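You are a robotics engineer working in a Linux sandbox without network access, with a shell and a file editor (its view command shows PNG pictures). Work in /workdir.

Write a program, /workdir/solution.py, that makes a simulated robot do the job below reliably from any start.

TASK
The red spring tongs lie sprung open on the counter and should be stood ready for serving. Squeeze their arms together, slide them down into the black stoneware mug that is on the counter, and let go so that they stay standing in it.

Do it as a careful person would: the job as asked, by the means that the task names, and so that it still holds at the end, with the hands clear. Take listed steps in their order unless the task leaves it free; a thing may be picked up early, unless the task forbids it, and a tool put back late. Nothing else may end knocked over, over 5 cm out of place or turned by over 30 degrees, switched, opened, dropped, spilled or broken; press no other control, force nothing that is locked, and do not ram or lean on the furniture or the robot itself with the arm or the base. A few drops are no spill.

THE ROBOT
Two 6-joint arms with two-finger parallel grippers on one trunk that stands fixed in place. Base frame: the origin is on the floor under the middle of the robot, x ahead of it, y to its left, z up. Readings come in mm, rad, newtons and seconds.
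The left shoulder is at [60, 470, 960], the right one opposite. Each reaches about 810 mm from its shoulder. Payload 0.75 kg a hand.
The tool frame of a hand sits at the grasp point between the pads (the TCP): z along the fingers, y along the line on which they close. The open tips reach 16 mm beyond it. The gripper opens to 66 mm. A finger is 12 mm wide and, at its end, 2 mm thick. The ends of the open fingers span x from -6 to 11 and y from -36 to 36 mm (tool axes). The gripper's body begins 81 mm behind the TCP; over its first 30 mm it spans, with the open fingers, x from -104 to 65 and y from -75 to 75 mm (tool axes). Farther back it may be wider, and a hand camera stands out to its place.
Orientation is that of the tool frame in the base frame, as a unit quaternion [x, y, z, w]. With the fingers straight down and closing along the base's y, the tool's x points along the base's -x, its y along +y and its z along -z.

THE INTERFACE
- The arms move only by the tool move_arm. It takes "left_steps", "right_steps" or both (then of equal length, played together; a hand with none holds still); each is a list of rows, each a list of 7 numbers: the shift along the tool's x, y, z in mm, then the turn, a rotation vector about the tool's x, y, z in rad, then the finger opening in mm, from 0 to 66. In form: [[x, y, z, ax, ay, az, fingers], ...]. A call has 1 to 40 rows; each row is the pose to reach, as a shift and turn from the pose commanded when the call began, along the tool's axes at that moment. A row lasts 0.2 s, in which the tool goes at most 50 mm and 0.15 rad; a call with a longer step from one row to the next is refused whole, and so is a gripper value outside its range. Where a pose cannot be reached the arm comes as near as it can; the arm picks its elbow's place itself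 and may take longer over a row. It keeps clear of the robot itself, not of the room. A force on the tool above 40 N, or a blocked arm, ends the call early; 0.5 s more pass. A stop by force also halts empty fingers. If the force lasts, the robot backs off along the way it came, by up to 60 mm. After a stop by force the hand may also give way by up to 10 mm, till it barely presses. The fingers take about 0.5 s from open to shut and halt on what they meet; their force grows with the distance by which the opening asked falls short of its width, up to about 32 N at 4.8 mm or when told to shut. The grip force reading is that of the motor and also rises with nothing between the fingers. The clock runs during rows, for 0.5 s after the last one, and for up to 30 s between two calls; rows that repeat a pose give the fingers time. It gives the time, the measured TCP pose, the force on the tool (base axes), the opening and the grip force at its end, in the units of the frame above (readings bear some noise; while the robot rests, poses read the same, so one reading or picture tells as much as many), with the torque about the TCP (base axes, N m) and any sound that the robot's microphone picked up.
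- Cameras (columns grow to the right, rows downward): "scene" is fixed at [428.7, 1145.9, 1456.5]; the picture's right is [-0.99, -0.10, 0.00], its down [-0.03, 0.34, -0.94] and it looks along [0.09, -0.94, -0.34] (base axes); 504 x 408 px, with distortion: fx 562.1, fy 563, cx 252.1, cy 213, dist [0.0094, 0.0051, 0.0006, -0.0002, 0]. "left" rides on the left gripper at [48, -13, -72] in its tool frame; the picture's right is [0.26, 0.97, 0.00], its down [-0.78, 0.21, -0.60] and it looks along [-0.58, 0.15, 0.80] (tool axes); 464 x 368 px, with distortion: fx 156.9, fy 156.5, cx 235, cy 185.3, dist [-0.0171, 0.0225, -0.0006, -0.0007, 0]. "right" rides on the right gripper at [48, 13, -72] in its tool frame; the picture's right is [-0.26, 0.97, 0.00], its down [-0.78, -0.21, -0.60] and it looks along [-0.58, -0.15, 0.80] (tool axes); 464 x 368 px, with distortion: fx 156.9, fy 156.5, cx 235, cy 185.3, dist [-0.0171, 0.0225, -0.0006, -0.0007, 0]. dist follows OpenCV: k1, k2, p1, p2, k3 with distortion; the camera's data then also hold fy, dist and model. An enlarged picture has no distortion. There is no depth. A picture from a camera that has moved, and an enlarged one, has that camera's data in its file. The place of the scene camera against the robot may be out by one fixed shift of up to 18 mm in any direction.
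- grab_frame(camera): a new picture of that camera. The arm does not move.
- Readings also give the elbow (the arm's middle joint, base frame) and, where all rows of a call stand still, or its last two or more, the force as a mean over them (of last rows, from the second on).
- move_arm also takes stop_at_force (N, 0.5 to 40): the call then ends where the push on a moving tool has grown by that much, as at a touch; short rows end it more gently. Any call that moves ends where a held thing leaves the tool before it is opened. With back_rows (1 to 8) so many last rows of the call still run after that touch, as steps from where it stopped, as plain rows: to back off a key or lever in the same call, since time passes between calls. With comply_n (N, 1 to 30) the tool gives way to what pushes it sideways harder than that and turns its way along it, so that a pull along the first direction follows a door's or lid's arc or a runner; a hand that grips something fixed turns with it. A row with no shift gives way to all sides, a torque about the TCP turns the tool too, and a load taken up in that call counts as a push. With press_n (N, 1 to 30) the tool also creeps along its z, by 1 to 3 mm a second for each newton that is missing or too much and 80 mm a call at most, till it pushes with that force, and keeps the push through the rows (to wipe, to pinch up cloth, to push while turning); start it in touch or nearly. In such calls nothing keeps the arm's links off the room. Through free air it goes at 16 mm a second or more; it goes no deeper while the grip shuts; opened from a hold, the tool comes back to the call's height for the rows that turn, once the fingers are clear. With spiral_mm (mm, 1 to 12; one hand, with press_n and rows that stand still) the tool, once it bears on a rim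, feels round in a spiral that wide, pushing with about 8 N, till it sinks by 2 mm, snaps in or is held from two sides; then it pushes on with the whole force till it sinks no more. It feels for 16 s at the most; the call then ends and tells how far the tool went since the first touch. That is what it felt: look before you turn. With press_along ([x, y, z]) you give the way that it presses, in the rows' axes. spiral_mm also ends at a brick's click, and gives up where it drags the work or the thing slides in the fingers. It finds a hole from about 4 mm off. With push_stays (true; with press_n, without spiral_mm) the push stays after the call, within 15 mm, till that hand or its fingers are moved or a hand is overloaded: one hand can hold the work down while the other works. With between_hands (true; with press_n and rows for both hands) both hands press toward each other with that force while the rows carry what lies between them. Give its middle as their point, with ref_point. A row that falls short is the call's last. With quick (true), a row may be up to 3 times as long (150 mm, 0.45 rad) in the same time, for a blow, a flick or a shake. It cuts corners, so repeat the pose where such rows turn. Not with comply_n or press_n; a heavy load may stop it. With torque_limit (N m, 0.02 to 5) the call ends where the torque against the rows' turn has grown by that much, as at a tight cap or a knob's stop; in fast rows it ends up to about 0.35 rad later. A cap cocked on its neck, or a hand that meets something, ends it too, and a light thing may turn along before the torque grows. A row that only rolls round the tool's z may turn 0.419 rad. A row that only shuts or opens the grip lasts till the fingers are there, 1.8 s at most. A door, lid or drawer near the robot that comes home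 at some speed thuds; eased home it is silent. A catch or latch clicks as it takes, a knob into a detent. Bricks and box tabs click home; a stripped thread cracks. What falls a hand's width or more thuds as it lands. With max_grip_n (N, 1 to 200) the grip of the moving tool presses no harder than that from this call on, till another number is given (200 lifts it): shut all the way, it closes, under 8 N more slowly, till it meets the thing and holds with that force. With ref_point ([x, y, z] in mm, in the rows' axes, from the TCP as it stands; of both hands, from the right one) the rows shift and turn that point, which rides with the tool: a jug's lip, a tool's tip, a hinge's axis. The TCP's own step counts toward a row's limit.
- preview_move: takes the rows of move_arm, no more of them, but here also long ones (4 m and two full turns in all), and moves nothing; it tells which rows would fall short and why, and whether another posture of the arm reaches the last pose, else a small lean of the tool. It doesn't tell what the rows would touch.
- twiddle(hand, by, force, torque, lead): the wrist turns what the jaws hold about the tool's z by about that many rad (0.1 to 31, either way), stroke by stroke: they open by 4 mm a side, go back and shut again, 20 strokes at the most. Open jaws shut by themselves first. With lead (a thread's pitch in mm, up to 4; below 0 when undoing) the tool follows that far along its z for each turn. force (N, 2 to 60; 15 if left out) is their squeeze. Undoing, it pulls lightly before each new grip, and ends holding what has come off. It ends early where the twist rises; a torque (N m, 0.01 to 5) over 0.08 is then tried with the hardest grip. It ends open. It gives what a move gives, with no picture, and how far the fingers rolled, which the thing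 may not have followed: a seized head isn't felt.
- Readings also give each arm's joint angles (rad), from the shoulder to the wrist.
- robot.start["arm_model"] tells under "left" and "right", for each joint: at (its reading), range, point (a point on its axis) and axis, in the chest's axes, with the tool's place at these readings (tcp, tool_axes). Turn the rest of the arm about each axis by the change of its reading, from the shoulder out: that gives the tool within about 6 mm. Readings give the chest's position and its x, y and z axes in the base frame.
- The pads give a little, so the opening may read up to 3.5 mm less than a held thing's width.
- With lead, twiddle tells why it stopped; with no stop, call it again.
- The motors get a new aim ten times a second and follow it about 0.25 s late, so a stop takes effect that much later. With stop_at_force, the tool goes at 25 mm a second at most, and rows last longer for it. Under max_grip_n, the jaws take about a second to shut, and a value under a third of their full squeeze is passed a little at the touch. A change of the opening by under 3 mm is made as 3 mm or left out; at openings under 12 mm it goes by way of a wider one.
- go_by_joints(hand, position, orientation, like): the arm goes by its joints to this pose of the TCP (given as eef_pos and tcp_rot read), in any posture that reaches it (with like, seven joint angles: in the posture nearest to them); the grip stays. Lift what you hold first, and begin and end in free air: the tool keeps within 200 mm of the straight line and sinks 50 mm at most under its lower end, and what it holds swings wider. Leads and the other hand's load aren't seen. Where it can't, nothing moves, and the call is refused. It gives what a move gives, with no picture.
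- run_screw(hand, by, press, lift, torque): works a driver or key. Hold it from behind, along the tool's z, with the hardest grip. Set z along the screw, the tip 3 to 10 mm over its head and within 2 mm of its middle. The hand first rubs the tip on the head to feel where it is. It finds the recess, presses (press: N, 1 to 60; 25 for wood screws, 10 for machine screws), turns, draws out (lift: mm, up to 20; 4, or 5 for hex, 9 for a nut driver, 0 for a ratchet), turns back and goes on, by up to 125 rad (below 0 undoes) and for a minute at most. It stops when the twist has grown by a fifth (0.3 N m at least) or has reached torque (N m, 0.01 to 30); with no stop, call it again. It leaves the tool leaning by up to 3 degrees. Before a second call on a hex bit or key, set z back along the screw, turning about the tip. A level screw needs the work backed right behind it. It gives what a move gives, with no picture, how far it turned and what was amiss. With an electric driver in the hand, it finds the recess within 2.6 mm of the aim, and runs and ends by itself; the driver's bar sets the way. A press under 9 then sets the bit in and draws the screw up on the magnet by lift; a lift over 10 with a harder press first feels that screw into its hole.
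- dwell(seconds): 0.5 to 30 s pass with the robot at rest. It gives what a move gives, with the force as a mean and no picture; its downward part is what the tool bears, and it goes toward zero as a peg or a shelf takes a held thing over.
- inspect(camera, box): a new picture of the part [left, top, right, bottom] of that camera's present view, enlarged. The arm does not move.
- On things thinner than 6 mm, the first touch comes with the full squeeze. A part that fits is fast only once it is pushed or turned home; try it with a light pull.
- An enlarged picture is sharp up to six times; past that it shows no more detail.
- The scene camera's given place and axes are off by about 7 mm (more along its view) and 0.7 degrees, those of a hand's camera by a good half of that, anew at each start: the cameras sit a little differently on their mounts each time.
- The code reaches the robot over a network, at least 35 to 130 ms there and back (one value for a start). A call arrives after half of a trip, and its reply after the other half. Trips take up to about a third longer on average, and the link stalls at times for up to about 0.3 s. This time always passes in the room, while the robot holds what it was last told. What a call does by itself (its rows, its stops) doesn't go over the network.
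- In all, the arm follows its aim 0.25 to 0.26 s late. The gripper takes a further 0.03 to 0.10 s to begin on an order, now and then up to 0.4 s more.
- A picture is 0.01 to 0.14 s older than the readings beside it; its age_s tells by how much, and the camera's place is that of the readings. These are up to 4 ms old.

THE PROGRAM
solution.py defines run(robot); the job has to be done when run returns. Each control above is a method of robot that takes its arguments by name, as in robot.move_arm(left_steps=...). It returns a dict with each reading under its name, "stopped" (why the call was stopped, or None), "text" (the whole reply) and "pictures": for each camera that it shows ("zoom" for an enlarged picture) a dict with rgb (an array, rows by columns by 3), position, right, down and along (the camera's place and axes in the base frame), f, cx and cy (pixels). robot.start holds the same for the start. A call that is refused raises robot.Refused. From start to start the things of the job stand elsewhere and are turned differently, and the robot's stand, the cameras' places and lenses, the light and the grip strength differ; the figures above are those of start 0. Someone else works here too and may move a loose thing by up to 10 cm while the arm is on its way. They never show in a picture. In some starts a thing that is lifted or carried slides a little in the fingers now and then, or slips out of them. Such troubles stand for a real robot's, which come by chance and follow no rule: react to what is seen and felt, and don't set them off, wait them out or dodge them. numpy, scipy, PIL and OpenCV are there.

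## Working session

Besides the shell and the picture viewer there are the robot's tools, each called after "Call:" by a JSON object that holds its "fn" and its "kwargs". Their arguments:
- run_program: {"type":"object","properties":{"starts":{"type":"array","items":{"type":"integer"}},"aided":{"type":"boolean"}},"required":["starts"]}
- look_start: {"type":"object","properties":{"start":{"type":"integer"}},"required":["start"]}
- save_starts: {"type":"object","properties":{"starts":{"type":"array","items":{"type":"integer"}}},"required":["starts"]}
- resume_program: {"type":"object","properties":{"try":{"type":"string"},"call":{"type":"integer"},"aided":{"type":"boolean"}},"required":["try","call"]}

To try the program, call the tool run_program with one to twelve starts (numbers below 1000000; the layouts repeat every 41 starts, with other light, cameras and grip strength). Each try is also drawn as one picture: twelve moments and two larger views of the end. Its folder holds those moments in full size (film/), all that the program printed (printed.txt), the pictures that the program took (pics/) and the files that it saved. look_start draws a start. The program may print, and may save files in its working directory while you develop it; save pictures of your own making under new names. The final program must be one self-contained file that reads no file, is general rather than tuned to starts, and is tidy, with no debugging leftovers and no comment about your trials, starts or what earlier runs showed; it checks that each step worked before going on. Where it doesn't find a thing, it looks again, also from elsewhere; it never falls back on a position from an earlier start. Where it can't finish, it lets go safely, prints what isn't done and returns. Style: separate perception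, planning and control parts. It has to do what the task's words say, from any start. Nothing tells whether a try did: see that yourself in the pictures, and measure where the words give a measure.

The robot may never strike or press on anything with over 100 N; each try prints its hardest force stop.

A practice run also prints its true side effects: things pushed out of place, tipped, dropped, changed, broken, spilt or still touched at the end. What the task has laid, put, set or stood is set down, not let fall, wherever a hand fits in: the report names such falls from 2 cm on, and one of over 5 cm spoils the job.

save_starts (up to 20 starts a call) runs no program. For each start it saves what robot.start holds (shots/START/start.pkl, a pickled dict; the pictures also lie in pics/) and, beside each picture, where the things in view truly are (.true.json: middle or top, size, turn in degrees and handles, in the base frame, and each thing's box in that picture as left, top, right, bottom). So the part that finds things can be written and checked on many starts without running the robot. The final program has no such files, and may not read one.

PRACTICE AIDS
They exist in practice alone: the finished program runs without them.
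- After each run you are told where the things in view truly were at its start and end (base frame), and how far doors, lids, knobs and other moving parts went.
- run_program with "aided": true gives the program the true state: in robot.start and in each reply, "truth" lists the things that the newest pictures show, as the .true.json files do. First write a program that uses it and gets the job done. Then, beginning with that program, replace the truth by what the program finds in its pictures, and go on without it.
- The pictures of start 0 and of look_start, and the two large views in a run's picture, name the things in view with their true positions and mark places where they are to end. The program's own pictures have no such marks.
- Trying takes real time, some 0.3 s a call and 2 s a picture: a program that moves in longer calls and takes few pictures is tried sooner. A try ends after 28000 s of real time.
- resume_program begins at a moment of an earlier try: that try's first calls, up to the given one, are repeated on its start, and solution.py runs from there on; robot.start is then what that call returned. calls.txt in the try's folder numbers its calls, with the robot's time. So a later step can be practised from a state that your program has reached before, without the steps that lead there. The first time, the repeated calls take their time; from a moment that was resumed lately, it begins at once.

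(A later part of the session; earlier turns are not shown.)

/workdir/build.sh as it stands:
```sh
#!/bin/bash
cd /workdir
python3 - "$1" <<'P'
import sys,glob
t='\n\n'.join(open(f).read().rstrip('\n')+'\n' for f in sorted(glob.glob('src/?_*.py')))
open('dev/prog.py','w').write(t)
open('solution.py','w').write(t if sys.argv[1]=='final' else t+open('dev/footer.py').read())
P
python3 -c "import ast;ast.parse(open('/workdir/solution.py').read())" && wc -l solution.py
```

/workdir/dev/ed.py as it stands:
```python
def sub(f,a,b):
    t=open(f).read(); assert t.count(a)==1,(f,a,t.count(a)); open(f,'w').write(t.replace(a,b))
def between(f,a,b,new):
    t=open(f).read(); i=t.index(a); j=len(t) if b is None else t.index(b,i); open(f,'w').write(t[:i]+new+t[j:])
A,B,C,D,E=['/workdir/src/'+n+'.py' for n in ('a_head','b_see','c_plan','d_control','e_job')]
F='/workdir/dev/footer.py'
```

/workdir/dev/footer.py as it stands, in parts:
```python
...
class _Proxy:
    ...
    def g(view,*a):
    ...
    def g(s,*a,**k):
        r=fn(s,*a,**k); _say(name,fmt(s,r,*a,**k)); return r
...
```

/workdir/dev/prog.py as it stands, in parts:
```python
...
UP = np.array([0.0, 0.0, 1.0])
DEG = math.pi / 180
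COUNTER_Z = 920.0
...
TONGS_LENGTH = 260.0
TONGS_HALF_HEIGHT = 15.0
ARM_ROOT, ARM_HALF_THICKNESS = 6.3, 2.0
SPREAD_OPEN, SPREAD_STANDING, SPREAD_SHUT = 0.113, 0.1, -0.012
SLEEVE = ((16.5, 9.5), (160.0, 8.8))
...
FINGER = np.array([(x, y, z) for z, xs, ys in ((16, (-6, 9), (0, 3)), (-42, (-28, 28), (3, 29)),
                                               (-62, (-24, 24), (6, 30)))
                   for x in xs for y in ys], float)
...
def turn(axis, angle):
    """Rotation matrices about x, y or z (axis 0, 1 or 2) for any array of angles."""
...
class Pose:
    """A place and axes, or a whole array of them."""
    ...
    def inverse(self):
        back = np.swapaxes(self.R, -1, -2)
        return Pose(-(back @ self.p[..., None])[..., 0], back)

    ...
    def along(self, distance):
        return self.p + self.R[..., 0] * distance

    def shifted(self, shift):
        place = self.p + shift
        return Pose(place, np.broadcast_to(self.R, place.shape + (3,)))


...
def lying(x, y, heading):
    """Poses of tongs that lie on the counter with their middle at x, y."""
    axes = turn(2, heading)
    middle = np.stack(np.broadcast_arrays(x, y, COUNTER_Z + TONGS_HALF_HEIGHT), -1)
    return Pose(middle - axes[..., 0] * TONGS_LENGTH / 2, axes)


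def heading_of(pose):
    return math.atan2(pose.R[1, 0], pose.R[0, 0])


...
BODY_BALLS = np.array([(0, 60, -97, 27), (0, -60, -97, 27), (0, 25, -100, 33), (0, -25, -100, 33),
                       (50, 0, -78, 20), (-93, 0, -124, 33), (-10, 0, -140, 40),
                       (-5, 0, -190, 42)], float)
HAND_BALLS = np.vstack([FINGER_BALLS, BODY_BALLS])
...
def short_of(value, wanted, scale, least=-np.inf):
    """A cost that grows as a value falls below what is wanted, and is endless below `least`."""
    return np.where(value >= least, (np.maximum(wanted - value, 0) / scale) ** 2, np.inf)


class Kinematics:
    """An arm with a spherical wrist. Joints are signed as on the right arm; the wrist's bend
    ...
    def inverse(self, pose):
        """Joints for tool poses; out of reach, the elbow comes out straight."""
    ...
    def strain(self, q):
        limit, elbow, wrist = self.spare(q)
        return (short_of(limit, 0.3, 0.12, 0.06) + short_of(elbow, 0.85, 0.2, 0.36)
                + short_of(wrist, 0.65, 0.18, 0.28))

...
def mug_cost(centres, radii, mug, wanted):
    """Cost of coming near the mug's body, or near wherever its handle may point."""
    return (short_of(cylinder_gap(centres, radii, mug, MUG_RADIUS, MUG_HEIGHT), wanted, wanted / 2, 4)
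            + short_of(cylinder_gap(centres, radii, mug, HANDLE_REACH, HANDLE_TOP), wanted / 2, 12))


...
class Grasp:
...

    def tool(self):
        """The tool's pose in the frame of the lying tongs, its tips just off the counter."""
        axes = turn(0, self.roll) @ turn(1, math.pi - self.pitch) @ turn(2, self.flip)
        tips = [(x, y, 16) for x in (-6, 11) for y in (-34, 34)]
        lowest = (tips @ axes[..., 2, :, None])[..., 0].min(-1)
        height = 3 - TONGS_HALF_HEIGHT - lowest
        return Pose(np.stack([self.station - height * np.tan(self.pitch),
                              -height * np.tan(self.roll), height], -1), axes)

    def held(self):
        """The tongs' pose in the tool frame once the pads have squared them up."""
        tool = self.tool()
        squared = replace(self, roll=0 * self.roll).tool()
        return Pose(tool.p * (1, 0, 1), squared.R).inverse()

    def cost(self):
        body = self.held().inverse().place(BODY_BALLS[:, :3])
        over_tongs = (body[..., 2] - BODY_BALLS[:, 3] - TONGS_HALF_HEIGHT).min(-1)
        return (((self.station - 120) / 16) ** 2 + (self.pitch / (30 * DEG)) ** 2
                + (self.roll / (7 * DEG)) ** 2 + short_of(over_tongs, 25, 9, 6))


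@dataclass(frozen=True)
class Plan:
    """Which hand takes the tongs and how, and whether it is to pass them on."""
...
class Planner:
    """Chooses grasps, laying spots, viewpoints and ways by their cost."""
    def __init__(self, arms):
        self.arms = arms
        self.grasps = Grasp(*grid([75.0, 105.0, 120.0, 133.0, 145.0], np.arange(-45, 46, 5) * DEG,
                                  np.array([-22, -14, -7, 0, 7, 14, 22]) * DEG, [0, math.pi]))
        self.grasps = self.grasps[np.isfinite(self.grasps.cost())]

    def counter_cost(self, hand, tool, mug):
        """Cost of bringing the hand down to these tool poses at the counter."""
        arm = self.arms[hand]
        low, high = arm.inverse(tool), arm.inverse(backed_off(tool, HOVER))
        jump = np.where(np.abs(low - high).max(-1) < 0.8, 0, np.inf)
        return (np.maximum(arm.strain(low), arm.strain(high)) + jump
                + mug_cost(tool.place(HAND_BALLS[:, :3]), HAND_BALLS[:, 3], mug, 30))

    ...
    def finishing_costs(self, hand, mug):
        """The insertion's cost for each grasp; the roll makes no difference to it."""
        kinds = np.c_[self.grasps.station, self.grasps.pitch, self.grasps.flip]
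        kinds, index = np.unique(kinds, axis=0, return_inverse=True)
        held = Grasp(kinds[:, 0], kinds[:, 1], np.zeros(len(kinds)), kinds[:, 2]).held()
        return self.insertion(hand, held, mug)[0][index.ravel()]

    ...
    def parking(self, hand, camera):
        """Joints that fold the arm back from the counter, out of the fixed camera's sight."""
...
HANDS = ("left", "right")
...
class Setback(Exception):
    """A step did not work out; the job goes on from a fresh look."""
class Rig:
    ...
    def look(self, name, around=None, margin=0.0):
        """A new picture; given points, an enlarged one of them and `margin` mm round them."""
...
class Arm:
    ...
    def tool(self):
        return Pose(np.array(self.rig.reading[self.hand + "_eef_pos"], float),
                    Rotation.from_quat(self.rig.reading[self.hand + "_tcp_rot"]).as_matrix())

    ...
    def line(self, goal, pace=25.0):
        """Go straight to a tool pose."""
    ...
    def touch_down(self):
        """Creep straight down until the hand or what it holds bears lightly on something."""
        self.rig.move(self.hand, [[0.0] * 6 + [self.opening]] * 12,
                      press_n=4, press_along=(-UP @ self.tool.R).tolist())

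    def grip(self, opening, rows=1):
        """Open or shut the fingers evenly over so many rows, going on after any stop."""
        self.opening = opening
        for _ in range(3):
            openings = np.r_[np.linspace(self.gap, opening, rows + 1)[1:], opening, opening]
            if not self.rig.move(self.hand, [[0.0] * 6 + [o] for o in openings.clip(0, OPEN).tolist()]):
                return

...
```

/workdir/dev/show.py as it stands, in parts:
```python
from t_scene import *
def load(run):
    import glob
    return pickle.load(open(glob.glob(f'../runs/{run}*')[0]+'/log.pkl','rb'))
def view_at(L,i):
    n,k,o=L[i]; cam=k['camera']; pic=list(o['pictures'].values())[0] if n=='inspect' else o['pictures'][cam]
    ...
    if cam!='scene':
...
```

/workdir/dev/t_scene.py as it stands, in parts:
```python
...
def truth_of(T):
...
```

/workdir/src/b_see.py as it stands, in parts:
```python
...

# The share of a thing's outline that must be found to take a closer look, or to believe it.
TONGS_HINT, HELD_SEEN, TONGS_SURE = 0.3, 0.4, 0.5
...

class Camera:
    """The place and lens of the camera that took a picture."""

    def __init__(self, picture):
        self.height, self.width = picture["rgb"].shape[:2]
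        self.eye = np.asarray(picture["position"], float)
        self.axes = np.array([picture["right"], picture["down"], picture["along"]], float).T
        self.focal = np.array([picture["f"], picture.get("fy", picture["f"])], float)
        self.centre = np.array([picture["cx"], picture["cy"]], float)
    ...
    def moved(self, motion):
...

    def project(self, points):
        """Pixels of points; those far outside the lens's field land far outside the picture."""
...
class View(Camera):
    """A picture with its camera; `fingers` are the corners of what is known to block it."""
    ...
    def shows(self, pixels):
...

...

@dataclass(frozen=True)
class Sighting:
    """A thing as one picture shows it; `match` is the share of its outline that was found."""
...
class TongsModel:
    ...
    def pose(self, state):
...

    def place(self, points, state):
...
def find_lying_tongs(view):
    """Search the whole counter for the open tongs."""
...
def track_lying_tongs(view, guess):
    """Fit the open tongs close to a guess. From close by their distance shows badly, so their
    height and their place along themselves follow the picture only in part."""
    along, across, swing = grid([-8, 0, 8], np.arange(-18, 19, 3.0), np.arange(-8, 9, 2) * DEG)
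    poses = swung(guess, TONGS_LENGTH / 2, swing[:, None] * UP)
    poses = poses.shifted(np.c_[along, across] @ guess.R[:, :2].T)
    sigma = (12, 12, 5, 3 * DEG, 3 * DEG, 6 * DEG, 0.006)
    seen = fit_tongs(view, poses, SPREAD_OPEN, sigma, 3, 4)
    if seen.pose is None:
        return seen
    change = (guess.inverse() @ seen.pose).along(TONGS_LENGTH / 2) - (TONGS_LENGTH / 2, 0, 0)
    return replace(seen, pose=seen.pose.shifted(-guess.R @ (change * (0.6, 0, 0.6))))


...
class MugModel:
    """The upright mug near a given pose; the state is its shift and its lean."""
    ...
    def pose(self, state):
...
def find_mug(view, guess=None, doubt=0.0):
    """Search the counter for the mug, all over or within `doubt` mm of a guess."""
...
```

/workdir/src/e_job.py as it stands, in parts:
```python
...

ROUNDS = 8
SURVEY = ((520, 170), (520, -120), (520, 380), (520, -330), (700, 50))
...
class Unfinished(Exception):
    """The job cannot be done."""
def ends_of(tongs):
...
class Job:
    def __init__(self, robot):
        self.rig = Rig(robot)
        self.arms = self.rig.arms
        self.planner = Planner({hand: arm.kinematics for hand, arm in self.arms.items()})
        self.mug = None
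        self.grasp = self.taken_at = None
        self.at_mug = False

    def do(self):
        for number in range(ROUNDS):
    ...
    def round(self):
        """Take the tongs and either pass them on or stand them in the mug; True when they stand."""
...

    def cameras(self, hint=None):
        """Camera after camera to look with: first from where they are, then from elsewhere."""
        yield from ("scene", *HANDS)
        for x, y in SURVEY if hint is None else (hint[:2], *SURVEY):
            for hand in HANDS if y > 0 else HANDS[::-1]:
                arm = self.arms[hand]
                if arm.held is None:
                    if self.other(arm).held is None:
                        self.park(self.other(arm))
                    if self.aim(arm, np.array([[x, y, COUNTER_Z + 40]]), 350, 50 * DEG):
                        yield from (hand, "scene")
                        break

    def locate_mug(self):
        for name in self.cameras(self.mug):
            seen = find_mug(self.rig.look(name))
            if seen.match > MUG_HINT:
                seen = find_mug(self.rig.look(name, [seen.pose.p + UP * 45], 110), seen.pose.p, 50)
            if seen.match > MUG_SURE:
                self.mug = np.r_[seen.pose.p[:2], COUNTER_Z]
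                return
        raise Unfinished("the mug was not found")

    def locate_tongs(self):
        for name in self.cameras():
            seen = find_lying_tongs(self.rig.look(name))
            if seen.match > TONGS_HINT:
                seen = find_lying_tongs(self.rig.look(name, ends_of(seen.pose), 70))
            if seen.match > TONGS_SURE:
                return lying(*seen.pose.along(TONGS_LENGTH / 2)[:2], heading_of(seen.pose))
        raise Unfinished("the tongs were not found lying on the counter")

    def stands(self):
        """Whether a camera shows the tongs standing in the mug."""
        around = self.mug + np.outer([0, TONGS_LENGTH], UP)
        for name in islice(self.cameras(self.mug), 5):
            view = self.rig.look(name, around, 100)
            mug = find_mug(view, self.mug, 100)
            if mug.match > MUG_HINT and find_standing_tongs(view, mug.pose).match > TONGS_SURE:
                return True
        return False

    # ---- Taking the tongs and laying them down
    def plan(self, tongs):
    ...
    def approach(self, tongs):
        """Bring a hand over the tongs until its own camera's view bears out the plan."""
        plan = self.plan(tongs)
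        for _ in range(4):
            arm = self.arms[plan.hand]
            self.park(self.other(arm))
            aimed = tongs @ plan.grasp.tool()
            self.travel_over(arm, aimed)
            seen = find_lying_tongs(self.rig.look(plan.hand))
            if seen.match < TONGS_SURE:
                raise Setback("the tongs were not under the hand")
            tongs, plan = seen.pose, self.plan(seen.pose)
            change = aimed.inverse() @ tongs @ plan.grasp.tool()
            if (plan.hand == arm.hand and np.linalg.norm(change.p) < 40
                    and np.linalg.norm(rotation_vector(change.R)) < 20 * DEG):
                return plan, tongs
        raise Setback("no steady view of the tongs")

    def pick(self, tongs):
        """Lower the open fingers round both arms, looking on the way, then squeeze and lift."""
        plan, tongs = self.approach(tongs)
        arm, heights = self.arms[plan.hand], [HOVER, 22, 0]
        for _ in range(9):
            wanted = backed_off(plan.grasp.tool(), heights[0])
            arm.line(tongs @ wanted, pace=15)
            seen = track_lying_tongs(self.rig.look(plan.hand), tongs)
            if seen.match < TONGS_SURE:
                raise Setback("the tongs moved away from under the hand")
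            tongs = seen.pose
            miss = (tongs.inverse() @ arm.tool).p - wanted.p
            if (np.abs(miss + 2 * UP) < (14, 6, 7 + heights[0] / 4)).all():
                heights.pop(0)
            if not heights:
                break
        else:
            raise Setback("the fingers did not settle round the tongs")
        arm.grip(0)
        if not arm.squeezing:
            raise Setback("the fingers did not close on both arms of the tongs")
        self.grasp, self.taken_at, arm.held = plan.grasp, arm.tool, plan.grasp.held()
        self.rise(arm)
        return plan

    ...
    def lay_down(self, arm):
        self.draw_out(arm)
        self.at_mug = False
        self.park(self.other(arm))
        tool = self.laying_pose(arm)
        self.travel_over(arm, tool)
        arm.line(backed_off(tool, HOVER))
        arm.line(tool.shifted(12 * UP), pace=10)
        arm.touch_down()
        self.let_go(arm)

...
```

View /workdir/m.png

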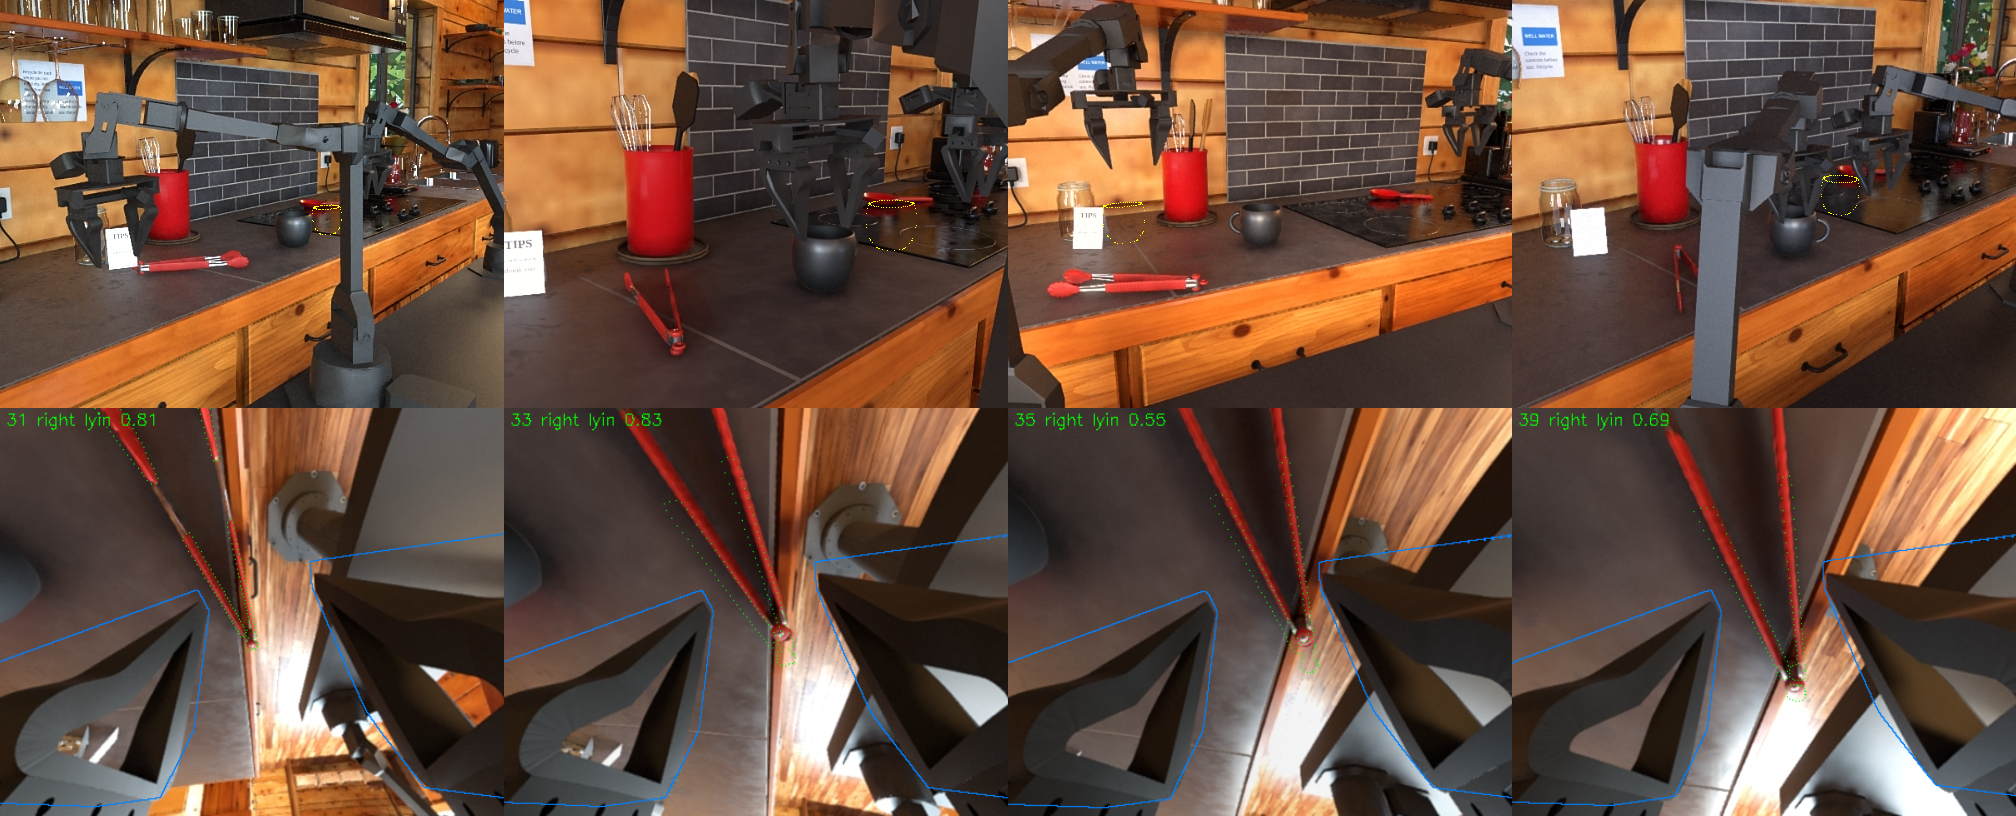

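```bash
cd /workdir/dev; cat > t_mug3.py <<'P'
from show import *
for i in range(31):
    s=pickle.load(open(f'../shots/{i}/start.pkl','rb')); out=f'{i:2d}'
    tg,m=truth_of(sum([json.load(open(f'../shots/{i}/pics/000_{c}.true.json'))['things'] for c in ('scene','left','right')],[]))
    for cam in ('scene','left','right'):
        f=[]
        if cam!='scene':
            t=Pose(np.array(s[cam+'_eef_pos']),Rotation.from_quat(s[cam+'_tcp_rot']).as_matrix()); f=[t.place((FINGER+(0,33,0))*(1,k,1)) for k in (-1,1)]
        v=View(s['pictures'][cam],f); b=find_mug(v); n=find_mug(v,m,80)
        vis=v.shows(v.project(m+MugModel.CORNERS)).mean()
        e=lambda b:'   none    ' if b.pose is None else f'{b.match:.2f} e{np.linalg.norm((b.pose.p-m)[:2]):4.0f} '
        out+=f' | vis {vis:.1f} {e(b)} near {e(n)}'
    print(out)
P
python3 t_mug3.py; cat ../runs/01[01]_*/events.txt ../runs/009*/events.txt | grep "find_mug scene insp" | awk '{print $5}' | sort | tr '\n' ' '
```

```text
 0 | vis 1.0 0.91 e  16  near 0.91 e  16  | vis 0.0    none     near    none     | vis 1.0 0.83 e   8  near 0.83 e   8 
 1 | vis 1.0 0.82 e  14  near 0.82 e  14  | vis 0.0 0.62 e 305  near    none     | vis 0.0 0.44 e 459  near    none    
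 2 | vis 1.0 0.69 e 399  near 0.49 e  65  | vis 0.0 0.31 e 688  near    none     | vis 1.0 0.90 e  18  near 0.90 e  18 
 3 | vis 1.0 0.71 e  27  near 0.71 e  27  | vis 0.0 0.28 e 846  near    none     | vis 1.0 0.80 e  17  near 0.80 e  17 
 4 | vis 1.0 0.47 e 295  near 0.55 e  18  | vis 0.0 0.41 e 582  near    none     | vis 1.0 0.92 e  19  near 0.92 e  19 
 5 | vis 1.0 0.64 e  17  near 0.67 e  14  | vis 0.0 0.49 e 253  near    none     | vis 1.0 0.89 e  15  near 0.89 e  15 
 6 | vis 1.0 0.83 e  17  near 0.83 e  17  | vis 0.0 0.30 e 620  near    none     | vis 1.0 0.83 e  22  near 0.83 e  22 
 7 | vis 1.0 0.67 e  34  near 0.68 e  35  | vis 0.0 0.49 e 320  near    none     | vis 1.0 0.85 e  18  near 0.85 e  18 
 8 | vis 1.0 0.75 e  13  near 0.75 e  13  | vis 0.0 0.48 e 638  near    none     | vis 1.0 0.88 e  27  near 0.88 e  27 
 9 | vis 1.0 0.73 e  14  near 0.70 e  22  | vis 0.0 0.28 e 831  near    none     | vis 1.0 0.88 e  18  near 0.88 e  18 
10 | vis 1.0 0.77 e  12  near 0.77 e  12  | vis 0.0 0.42 e 178  near    none     | vis 1.0 0.92 e  32  near 0.92 e  32 
11 | vis 1.0 0.71 e  12  near 0.71 e  12  | vis 0.0 0.19 e 783  near    none     | vis 1.0 0.85 e  32  near 0.85 e  32 
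12 | vis 1.0 0.89 e  15  near 0.89 e  15  | vis 0.0 0.26 e 786  near    none     | vis 1.0 0.85 e  10  near 0.85 e  10 
13 | vis 1.0 0.82 e  20  near 0.82 e  20  | vis 0.0 0.41 e 598  near    none     | vis 1.0 0.85 e  20  near 0.85 e  20 
14 | vis 1.0 0.69 e  15  near 0.71 e  13  | vis 0.0 0.49 e 587  near    none     | vis 1.0 0.85 e  11  near 0.85 e  11 
15 | vis 1.0 0.66 e  48  near 0.66 e  48  | vis 0.0    none     near    none     | vis 1.0 0.86 e  20  near 0.86 e  20 
16 | vis 1.0 0.85 e  18  near 0.85 e  18  | vis 0.0    none     near    none     | vis 1.0 0.91 e  12  near 0.91 e  12 
17 | vis 1.0 0.81 e  23  near 0.81 e  23  | vis 0.0 0.34 e 586  near    none     | vis 1.0 0.90 e  19  near 0.90 e  19 
18 | vis 1.0 0.81 e  12  near 0.81 e  12  | vis 0.0 0.49 e 223  near    none     | vis 1.0 0.84 e  10  near 0.84 e  10 
19 | vis 1.0 0.60 e 352  near 0.41 e  66  | vis 0.0 0.41 e 637  near    none     | vis 0.0 0.47 e 392  near    none    
20 | vis 1.0 0.68 e  18  near 0.68 e  18  | vis 0.0    none     near    none     | vis 1.0 0.84 e  14  near 0.84 e  14 
21 | vis 1.0 0.49 e 311  near 0.33 e  86  | vis 0.0 0.64 e 173  near    none     | vis 1.0 0.75 e  13  near 0.75 e  13 
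22 | vis 1.0 0.76 e  19  near 0.77 e  13  | vis 0.0 0.28 e 638  near    none     | vis 1.0 0.91 e  18  near 0.91 e  18 
23 | vis 1.0 0.74 e  41  near 0.74 e  41  | vis 0.0    none     near    none     | vis 1.0 0.84 e  15  near 0.84 e  15 
24 | vis 1.0 0.75 e  35  near 0.75 e  35  | vis 0.0 0.44 e 320  near    none     | vis 1.0 0.77 e   5  near 0.77 e   5 
25 | vis 1.0 0.75 e  14  near 0.75 e  14  | vis 0.0 0.55 e 185  near    none     | vis 1.0 0.92 e   9  near 0.92 e   9 
26 | vis 1.0 0.93 e  18  near 0.93 e  18  | vis 0.0    none     near    none     | vis 1.0 0.91 e  27  near 0.91 e  27 
27 | vis 1.0 0.73 e  17  near 0.75 e  17  | vis 0.0 0.31 e 564  near    none     | vis 0.0 0.32 e 453  near    none    
28 | vis 1.0 0.79 e  15  near 0.79 e  15  | vis 0.1 0.60 e 288  near    none     | vis 0.5 0.90 e  18  near 0.90 e  18 
29 | vis 1.0 0.78 e  19  near 0.78 e  19  | vis 0.0    none     near    none     | vis 1.0 0.83 e  11  near 0.83 e  11 
30 | vis 1.0 0.68 e  21  near 0.68 e  21  | vis 0.0 0.52 e 198  near    none     | vis 1.0 0.82 e  15  near 0.82 e  15 
0.31 0.31 0.32 0.33 0.44 0.48 0.48 0.49 0.50 0.52 0.54 0.57 0.59 0.60 0.60 0.62 0.65 0.66 0.68 0.70 0.71 0.72 0.72 0.72 0.72 0.73 0.73 0.73 0.73 0.74 0.75 0.75 0.75 0.76 0.76 0.76 0.76 0.77 0.78 0.78 0.79 0.79 0.79 0.80 0.80 0.80 0.80 0.81 0.81 0.81 0.81 0.83 0.90 0.90 0.91 0.92 0.93 0.93 0.93 0.93 0.93 0.93 0.94 0.95 0.96 0.96 0.96 0.97 
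```

```bash
cd /workdir/dev; python3 - <<'P'
from show import *
L=load('011_start9'); s=L[0][2]
P=Planner({h:Kinematics(s['arm_model'][h],np.array(s['chest position'])) for h in HANDS})
tg=Pose(*L[17][2]['fits'][0][2]); print(tg.p, tg.along(260))
for m in (np.array([517,-256,920.]),np.array([547,-255,920.])):
  for hand in HANDS:
    tools=tg@P.grasps.tool(); A=P.arms[hand]
    st=A.strain(A.inverse(tools)); mc=mug_cost(tools.place(HAND_BALLS[:,:3]),HAND_BALLS[:,3],m,30); gc=P.grasps.cost(); fc=P.finishing_costs(hand,m)
    tot=P.counter_cost(hand,tools,m)+gc+fc
    for r in (0,7,14,22):
        i=np.where(np.isclose(abs(P.grasps.roll/DEG),r),tot,np.inf).argmin(); g=P.grasps[i]
        if np.isfinite(tot[i]): print(hand,r,f's{g.station} p{g.pitch/DEG:.0f} r{g.roll/DEG:.0f} f{g.flip:.0f} tot {tot[i]:.1f} strain {st[i]:.1f} mug {mc[i]:.1f} grasp {gc[i]:.1f} fin {fc[i]:.1f}')
P
grep -E "^\[(1[3-5])\]" ../runs/011_start9/events.txt | cut -c1-150
```

```text
[ 596.99061011 -172.42474732  935.78918274] [505.33866355  70.53136841 922.66491045]
right 22 s120.0 p25 r-22 f0 tot 14.2 strain 3.5 mug 0.1 grasp 10.6 fin 0.0
right 22 s133.0 p30 r-22 f0 tot 15.2 strain 3.3 mug 0.4 grasp 11.5 fin 0.0
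[13] find_mug scene insp 0.76 [ 534. -252.  935.] lean [-1.  0.] err [-13.   3.  15.] 0.1s
[14] find_lying_tongs scene grab 0.84 [566. -74. 947.] dir [-0.33  0.94  0.  ] sp 0.110 err [ 1.  6. 12.] 0.8s
[15] find_lying_tongs scene insp 0.75 [566. -75. 947.] dir [-0.35  0.94  0.  ] sp 0.106 err [ 1.  5. 12.] 0.8s
[15] plan right s120 p20 r-22 f0 relay False
```

```bash
cd /workdir; python3 - <<'P'
import sys; sys.path.insert(0,'/workdir/dev')
from ed import *
between(C,'''    def tool(self):
        """The tool's pose in the frame of the lying''','''    def held(self):''','''    def snug(self):
        """The opening at which the fingers all but touch the open arms."""
        return 2 * (ARM_ROOT + self.station * SPREAD_OPEN + ARM_HALF_THICKNESS) / np.cos(self.roll) + 4

    def tool(self):
        """The tool's pose in the frame of the lying tongs, its tips just off the counter.
        A rolled hand keeps its lower finger the nearer to them."""
        axes = turn(0, self.roll) @ turn(1, math.pi - self.pitch) @ turn(2, self.flip)
        tips = [(x, y, 16) for x in (-6, 11) for y in (-34, 34)]
        lowest = (tips @ axes[..., 2, :, None])[..., 0].min(-1)
        height = 6 - TONGS_HALF_HEIGHT - lowest
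        return Pose(np.stack([self.station - height * np.tan(self.pitch),
                              (9 - height) * np.tan(self.roll), height], -1), axes)

''')
between(C,'''    def held(self):''','''@dataclass(frozen=True)
class Plan:''','''    def held(self):
        """The tongs' pose in the tool frame once the pads have squared them up."""
        squared = replace(self, roll=0 * self.roll).tool()
        return squared.shifted(-5 * UP).inverse()

    def cost(self):
        body = self.held().inverse().place(BODY_BALLS[:, :3])
        over_tongs = (body[..., 2] - BODY_BALLS[:, 3] - TONGS_HALF_HEIGHT).min(-1)
        bite = TONGS_HALF_HEIGHT + SLEEVE[1][1] - self.snug() * np.abs(np.sin(self.roll))
        return (((self.station - 120) / 16) ** 2 + (self.pitch / (30 * DEG)) ** 2
                + (self.roll / (8 * DEG)) ** 2 + short_of(over_tongs, 22, 9, 3)
                + short_of(bite, 12, 3, 3.5))


''')
sub(C,"np.array([-22, -14, -7, 0, 7, 14, 22]) * DEG","np.arange(-28, 29, 7) * DEG")
sub(E,'''        arm.grip(0)
''','''        arm.grip(plan.grasp.snug())
        arm.touch_down()
        arm.grip(0)
''')
sub(E,"(np.abs(miss + 2 * UP) < (14, 6, 7 + heights[0] / 4)).all()","(np.abs(miss) < (14, 5, 7 + heights[0] / 4)).all()")
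sub(E,"arm.line(tool.shifted(12 * UP), pace=10)","arm.line(tool.shifted(8 * UP), pace=10)")
sub(E,"ROUNDS = 8","ROUNDS = 10")
between(E,"    def locate_mug","    def stands",'''    def locate_mug(self):
        """Look until two views from different places agree on the mug, or one bears out where it was."""
        found = [] if self.mug is None else [(self.mug, self.mug)]
        for name in self.cameras(self.mug):
            view = self.rig.look(name)
            seen = find_mug(view)
            if MUG_HINT < seen.match < MUG_SURE:
                seen = find_mug(self.rig.look(name, [seen.pose.p + UP * 45], 110), seen.pose.p, 50)
            if seen.match < MUG_SEEN:
                continue
            place = np.r_[seen.pose.p[:2], COUNTER_Z]
            for earlier, eye in found:
                if np.linalg.norm(place - earlier) < 55 and np.linalg.norm(view.eye - eye) > 100:
                    nearer = np.linalg.norm(view.eye - place) < np.linalg.norm(eye - earlier)
                    self.mug = place if nearer else earlier
                    return
            found.append((place, view.eye))
        raise Unfinished("the mug was not found")

    def locate_tongs(self):
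        for name in self.cameras(from_here=not self.misled):
            seen = find_lying_tongs(self.rig.look(name))
            if TONGS_HINT < seen.match < TONGS_SURE:
                seen = find_lying_tongs(self.rig.look(name, ends_of(seen.pose), 70))
            if seen.match > TONGS_SEEN:
                return lying(*seen.pose.along(TONGS_LENGTH / 2)[:2], heading_of(seen.pose))
        raise Unfinished("the tongs were not found lying on the counter")

''')
sub(E,'''    def cameras(self, hint=None):''','''    def cameras(self, hint=None, from_here=True):''')
sub(E,'''        yield from ("scene", *HANDS)
''','''        if from_here:
            yield from ("scene", *HANDS)
''')
sub(E,"        self.at_mug = False\n\n    def do","        self.at_mug = self.misled = False\n\n    def do")
sub(E,'''            if seen.match < TONGS_SURE:
                raise Setback("the tongs were not under the hand")''','''            self.misled = seen.match < TONGS_SEEN
            if self.misled:
                raise Setback("the tongs were not under the hand")''')
sub(E,'''            if seen.match < TONGS_SURE:
                raise Setback("the tongs moved away''','''            if seen.match < TONGS_SEEN:
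                raise Setback("the tongs moved away''')
sub(E,"mug.pose).match > TONGS_SURE","mug.pose).match > TONGS_SEEN")
between(B,"# The share of a thing's","class Camera",'''# The share of a thing's outline that must be found to take a closer look, to believe it, and to
# do without the closer look.
TONGS_HINT, TONGS_SEEN, TONGS_SURE = 0.3, 0.5, 0.75
MUG_HINT, MUG_SEEN, MUG_SURE = 0.45, 0.55, 0.75
HELD_SEEN = 0.45


''')
sub(B,'''    change = (guess.inverse() @ seen.pose).along(TONGS_LENGTH / 2) - (TONGS_LENGTH / 2, 0, 0)
''','''    moved = guess.inverse() @ seen.pose
    change = moved.along(TONGS_LENGTH / 2) - (TONGS_LENGTH / 2, 0, 0)
    if np.linalg.norm(change) > 28 or abs(heading_of(moved)) > 7 * DEG:
        return Sighting(None, 0.0)
''')
P
./build.sh dev; cd dev; cat > t_nudge.py <<'P'
from t_scene import *
rng=np.random.default_rng(int(sys.argv[1])); bad=0; n=0; rolls=[]
for i in range(31):
    s=pickle.load(open(f'../shots/{i}/start.pkl','rb'))
    tg0,m0=truth_of(sum([json.load(open(f'../shots/{i}/pics/000_{c}.true.json'))['things'] for c in ('scene','left','right')],[]))
    P=Planner({h:Kinematics(s['arm_model'][h],np.array(s['chest position'])) for h in HANDS})
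    J={h:P.parking(h,np.array(s['pictures']['scene']['position'])) for h in HANDS}; out=f'{i} {tg0.along(130)[:2].round()} h{heading_of(tg0)/DEG:.0f} sh{P.arms["left"].shoulder[:2].round()}'
    for k in range(5):
        a=rng.uniform(0,6.283); d=rng.uniform(50,100)*np.array([np.cos(a),np.sin(a),0]); tg=tg0; m=m0
        if k==0: pass
        elif sys.argv[2]=='mug': m=m0+d
        else: tg=lying(*(tg0.along(130)+d)[:2],heading_of(tg0)+rng.uniform(-20,20)*DEG)
        c=tg.place([(x,0,0) for x in range(0,261,20)])
        if np.linalg.norm((c-m)[:,:2],axis=1).min()<80 or c[:,0].min()<325: continue
        p=P.plan(tg,m,J); n+=1
        if p is None: bad+=1; out+=f' NONE{(m if sys.argv[2]=="mug" else tg.along(130))[:2].round()}'
        else: out+=f' {p.hand[0]}{"R" if p.relay else ""}:s{p.grasp.station:.0f}p{p.grasp.pitch/DEG:.0f}r{p.grasp.roll/DEG:.0f}'
    print(out,flush=True)
print(bad,n)
P
(python3 t_nudge.py 1 tongs > /tmp/a.txt & python3 t_nudge.py 2 mug > /tmp/b.txt; wait); cat /tmp/a.txt; grep -E "NONE|^[0-9]+ [0-9]+$" /tmp/b.txt
```

```text
1627 solution.py
0 [591. 185.] h-63 sh[ 60. 470.] lR:s105p25r0 lR:s105p30r7 lR:s120p25r0 lR:s105p25r0 lR:s105p25r0
1 [524. 255.] h-54 sh[ 60. 470.] l:s120p5r0 l:s120p10r0 l:s120p5r0 l:s120p10r0
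2 [600. 277.] h-123 sh[ 60. 470.] l:s105p0r14 l:s105p5r7 l:s120p15r14 lR:s120p-30r14 l:s105p0r21
3 [514. -80.] h16 sh[ 60. 470.] r:s120p20r0 r:s145p20r-7 r:s145p15r-14 r:s75p25r-7 r:s105p25r-14
4 [605. 268.] h-26 sh[ 60. 470.] l:s120p15r0 l:s105p25r0 l:s105p25r0 l:s120p25r0 l:s120p10r0
5 [561. 150.] h27 sh[ 60. 470.] lR:s105p25r-7 lR:s105p35r-14 lR:s105p30r-21 lR:s75p30r-21 lR:s105p25r0
6 [530. 271.] h-84 sh[ 60. 470.] l:s120p10r0 l:s120p10r7 l:s105p0r0 l:s120p10r0 l:s120p10r0
7 [469. 192.] h177 sh[ 60. 470.] lR:s120p-20r0 lR:s120p-20r0
8 [373. 122.] h82 sh[ 60. 470.] r:s105p30r0 r:s120p20r0
9 [460. -84.] h92 sh[ 60. 470.] r:s120p15r0 r:s120p20r0 r:s120p5r0
10 [570. 190.] h150 sh[ 60. 470.] lR:s120p-25r0 lR:s120p-25r0 lR:s133p-25r0 lR:s120p-25r0 lR:s120p-25r0
11 [574. 197.] h-163 sh[ 60. 470.] lR:s120p-25r0 lR:s120p-20r0 lR:s133p-30r14 lR:s120p-25r0 lR:s120p-15r0
12 [668. 185.] h-29 sh[ 60. 470.] lR:s105p30r0 lR:s105p35r0 lR:s105p25r0 lR:s75p35r-7 lR:s105p25r0
13 [460.  90.] h40 sh[ 60. 470.] l:s105p5r-7 l:s105p0r-14 l:s105p5r0 r:s120p25r-7 r:s120p25r0
14 [497. 289.] h28 sh[ 60. 470.] l:s105p5r0 l:s105p5r0 l:s120p15r0 l:s105p5r0
15 [471.  88.] h-120 sh[ 60. 470.] lR:s120p30r7 lR:s120p-10r7 lR:s120p-10r14 lR:s120p30r14
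16 [590. 210.] h-103 sh[ 60. 470.] lR:s120p0r14 lR:s120p-25r7 lR:s120p-5r14 lR:s120p-10r0 lR:s120p25r14
17 [567. 284.] h110 sh[ 60. 470.] l:s105p-5r-7 l:s105p0r-14 l:s105p0r0 l:s105p0r-7 l:s105p0r-7
18 [435. 128.] h71 sh[ 60. 470.] r:s105p35r-7 lR:s120p-25r0 lR:s120p-20r0 lR:s120p-15r-14
19 [408. 294.] h63 sh[ 60. 470.] l:s105p5r0 l:s105p5r0 l:s105p5r0
20 [486. 153.] h-172 sh[ 60. 470.] l:s105p-5r7 lR:s120p-20r14 lR:s120p-25r0
21 [494. 174.] h152 sh[ 60. 470.] l:s105p-5r0 l:s105p0r0 l:s105p-5r0
22 [610. 171.] h9 sh[ 60. 470.] l:s120p25r-7 l:s120p10r0 l:s120p20r-7 l:s120p20r-7 l:s105p25r-7
23 [490. 103.] h180 sh[ 60. 470.] lR:s120p-20r0 lR:s120p-20r0 lR:s120p-25r0 lR:s120p-20r0 lR:s120p-20r0
24 [464. 215.] h46 sh[ 60. 470.] l:s105p10r0 l:s105p10r-7 l:s105p10r0
25 [448.  76.] h-173 sh[ 60. 470.] lR:s120p-25r7
26 [578. 232.] h-123 sh[ 60. 470.] l:s120p5r14 l:s105p0r14 l:s120p5r7 l:s120p5r14 l:s120p5r0
27 [508. 261.] h-64 sh[ 60. 470.] l:s120p5r0 l:s120p5r0 l:s120p10r0 l:s120p5r0 l:s120p10r0
28 [430. 230.] h40 sh[ 60. 470.] l:s120p5r0 l:s120p5r-7
29 [464. 208.] h-8 sh[ 60. 470.] l:s105p10r0 l:s105p10r0 l:s105p10r0 l:s105p10r0
30 [478. 160.] h-40 sh[ 60. 470.] lR:s120p0r0 lR:s120p-10r0
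0 124
0 147
```

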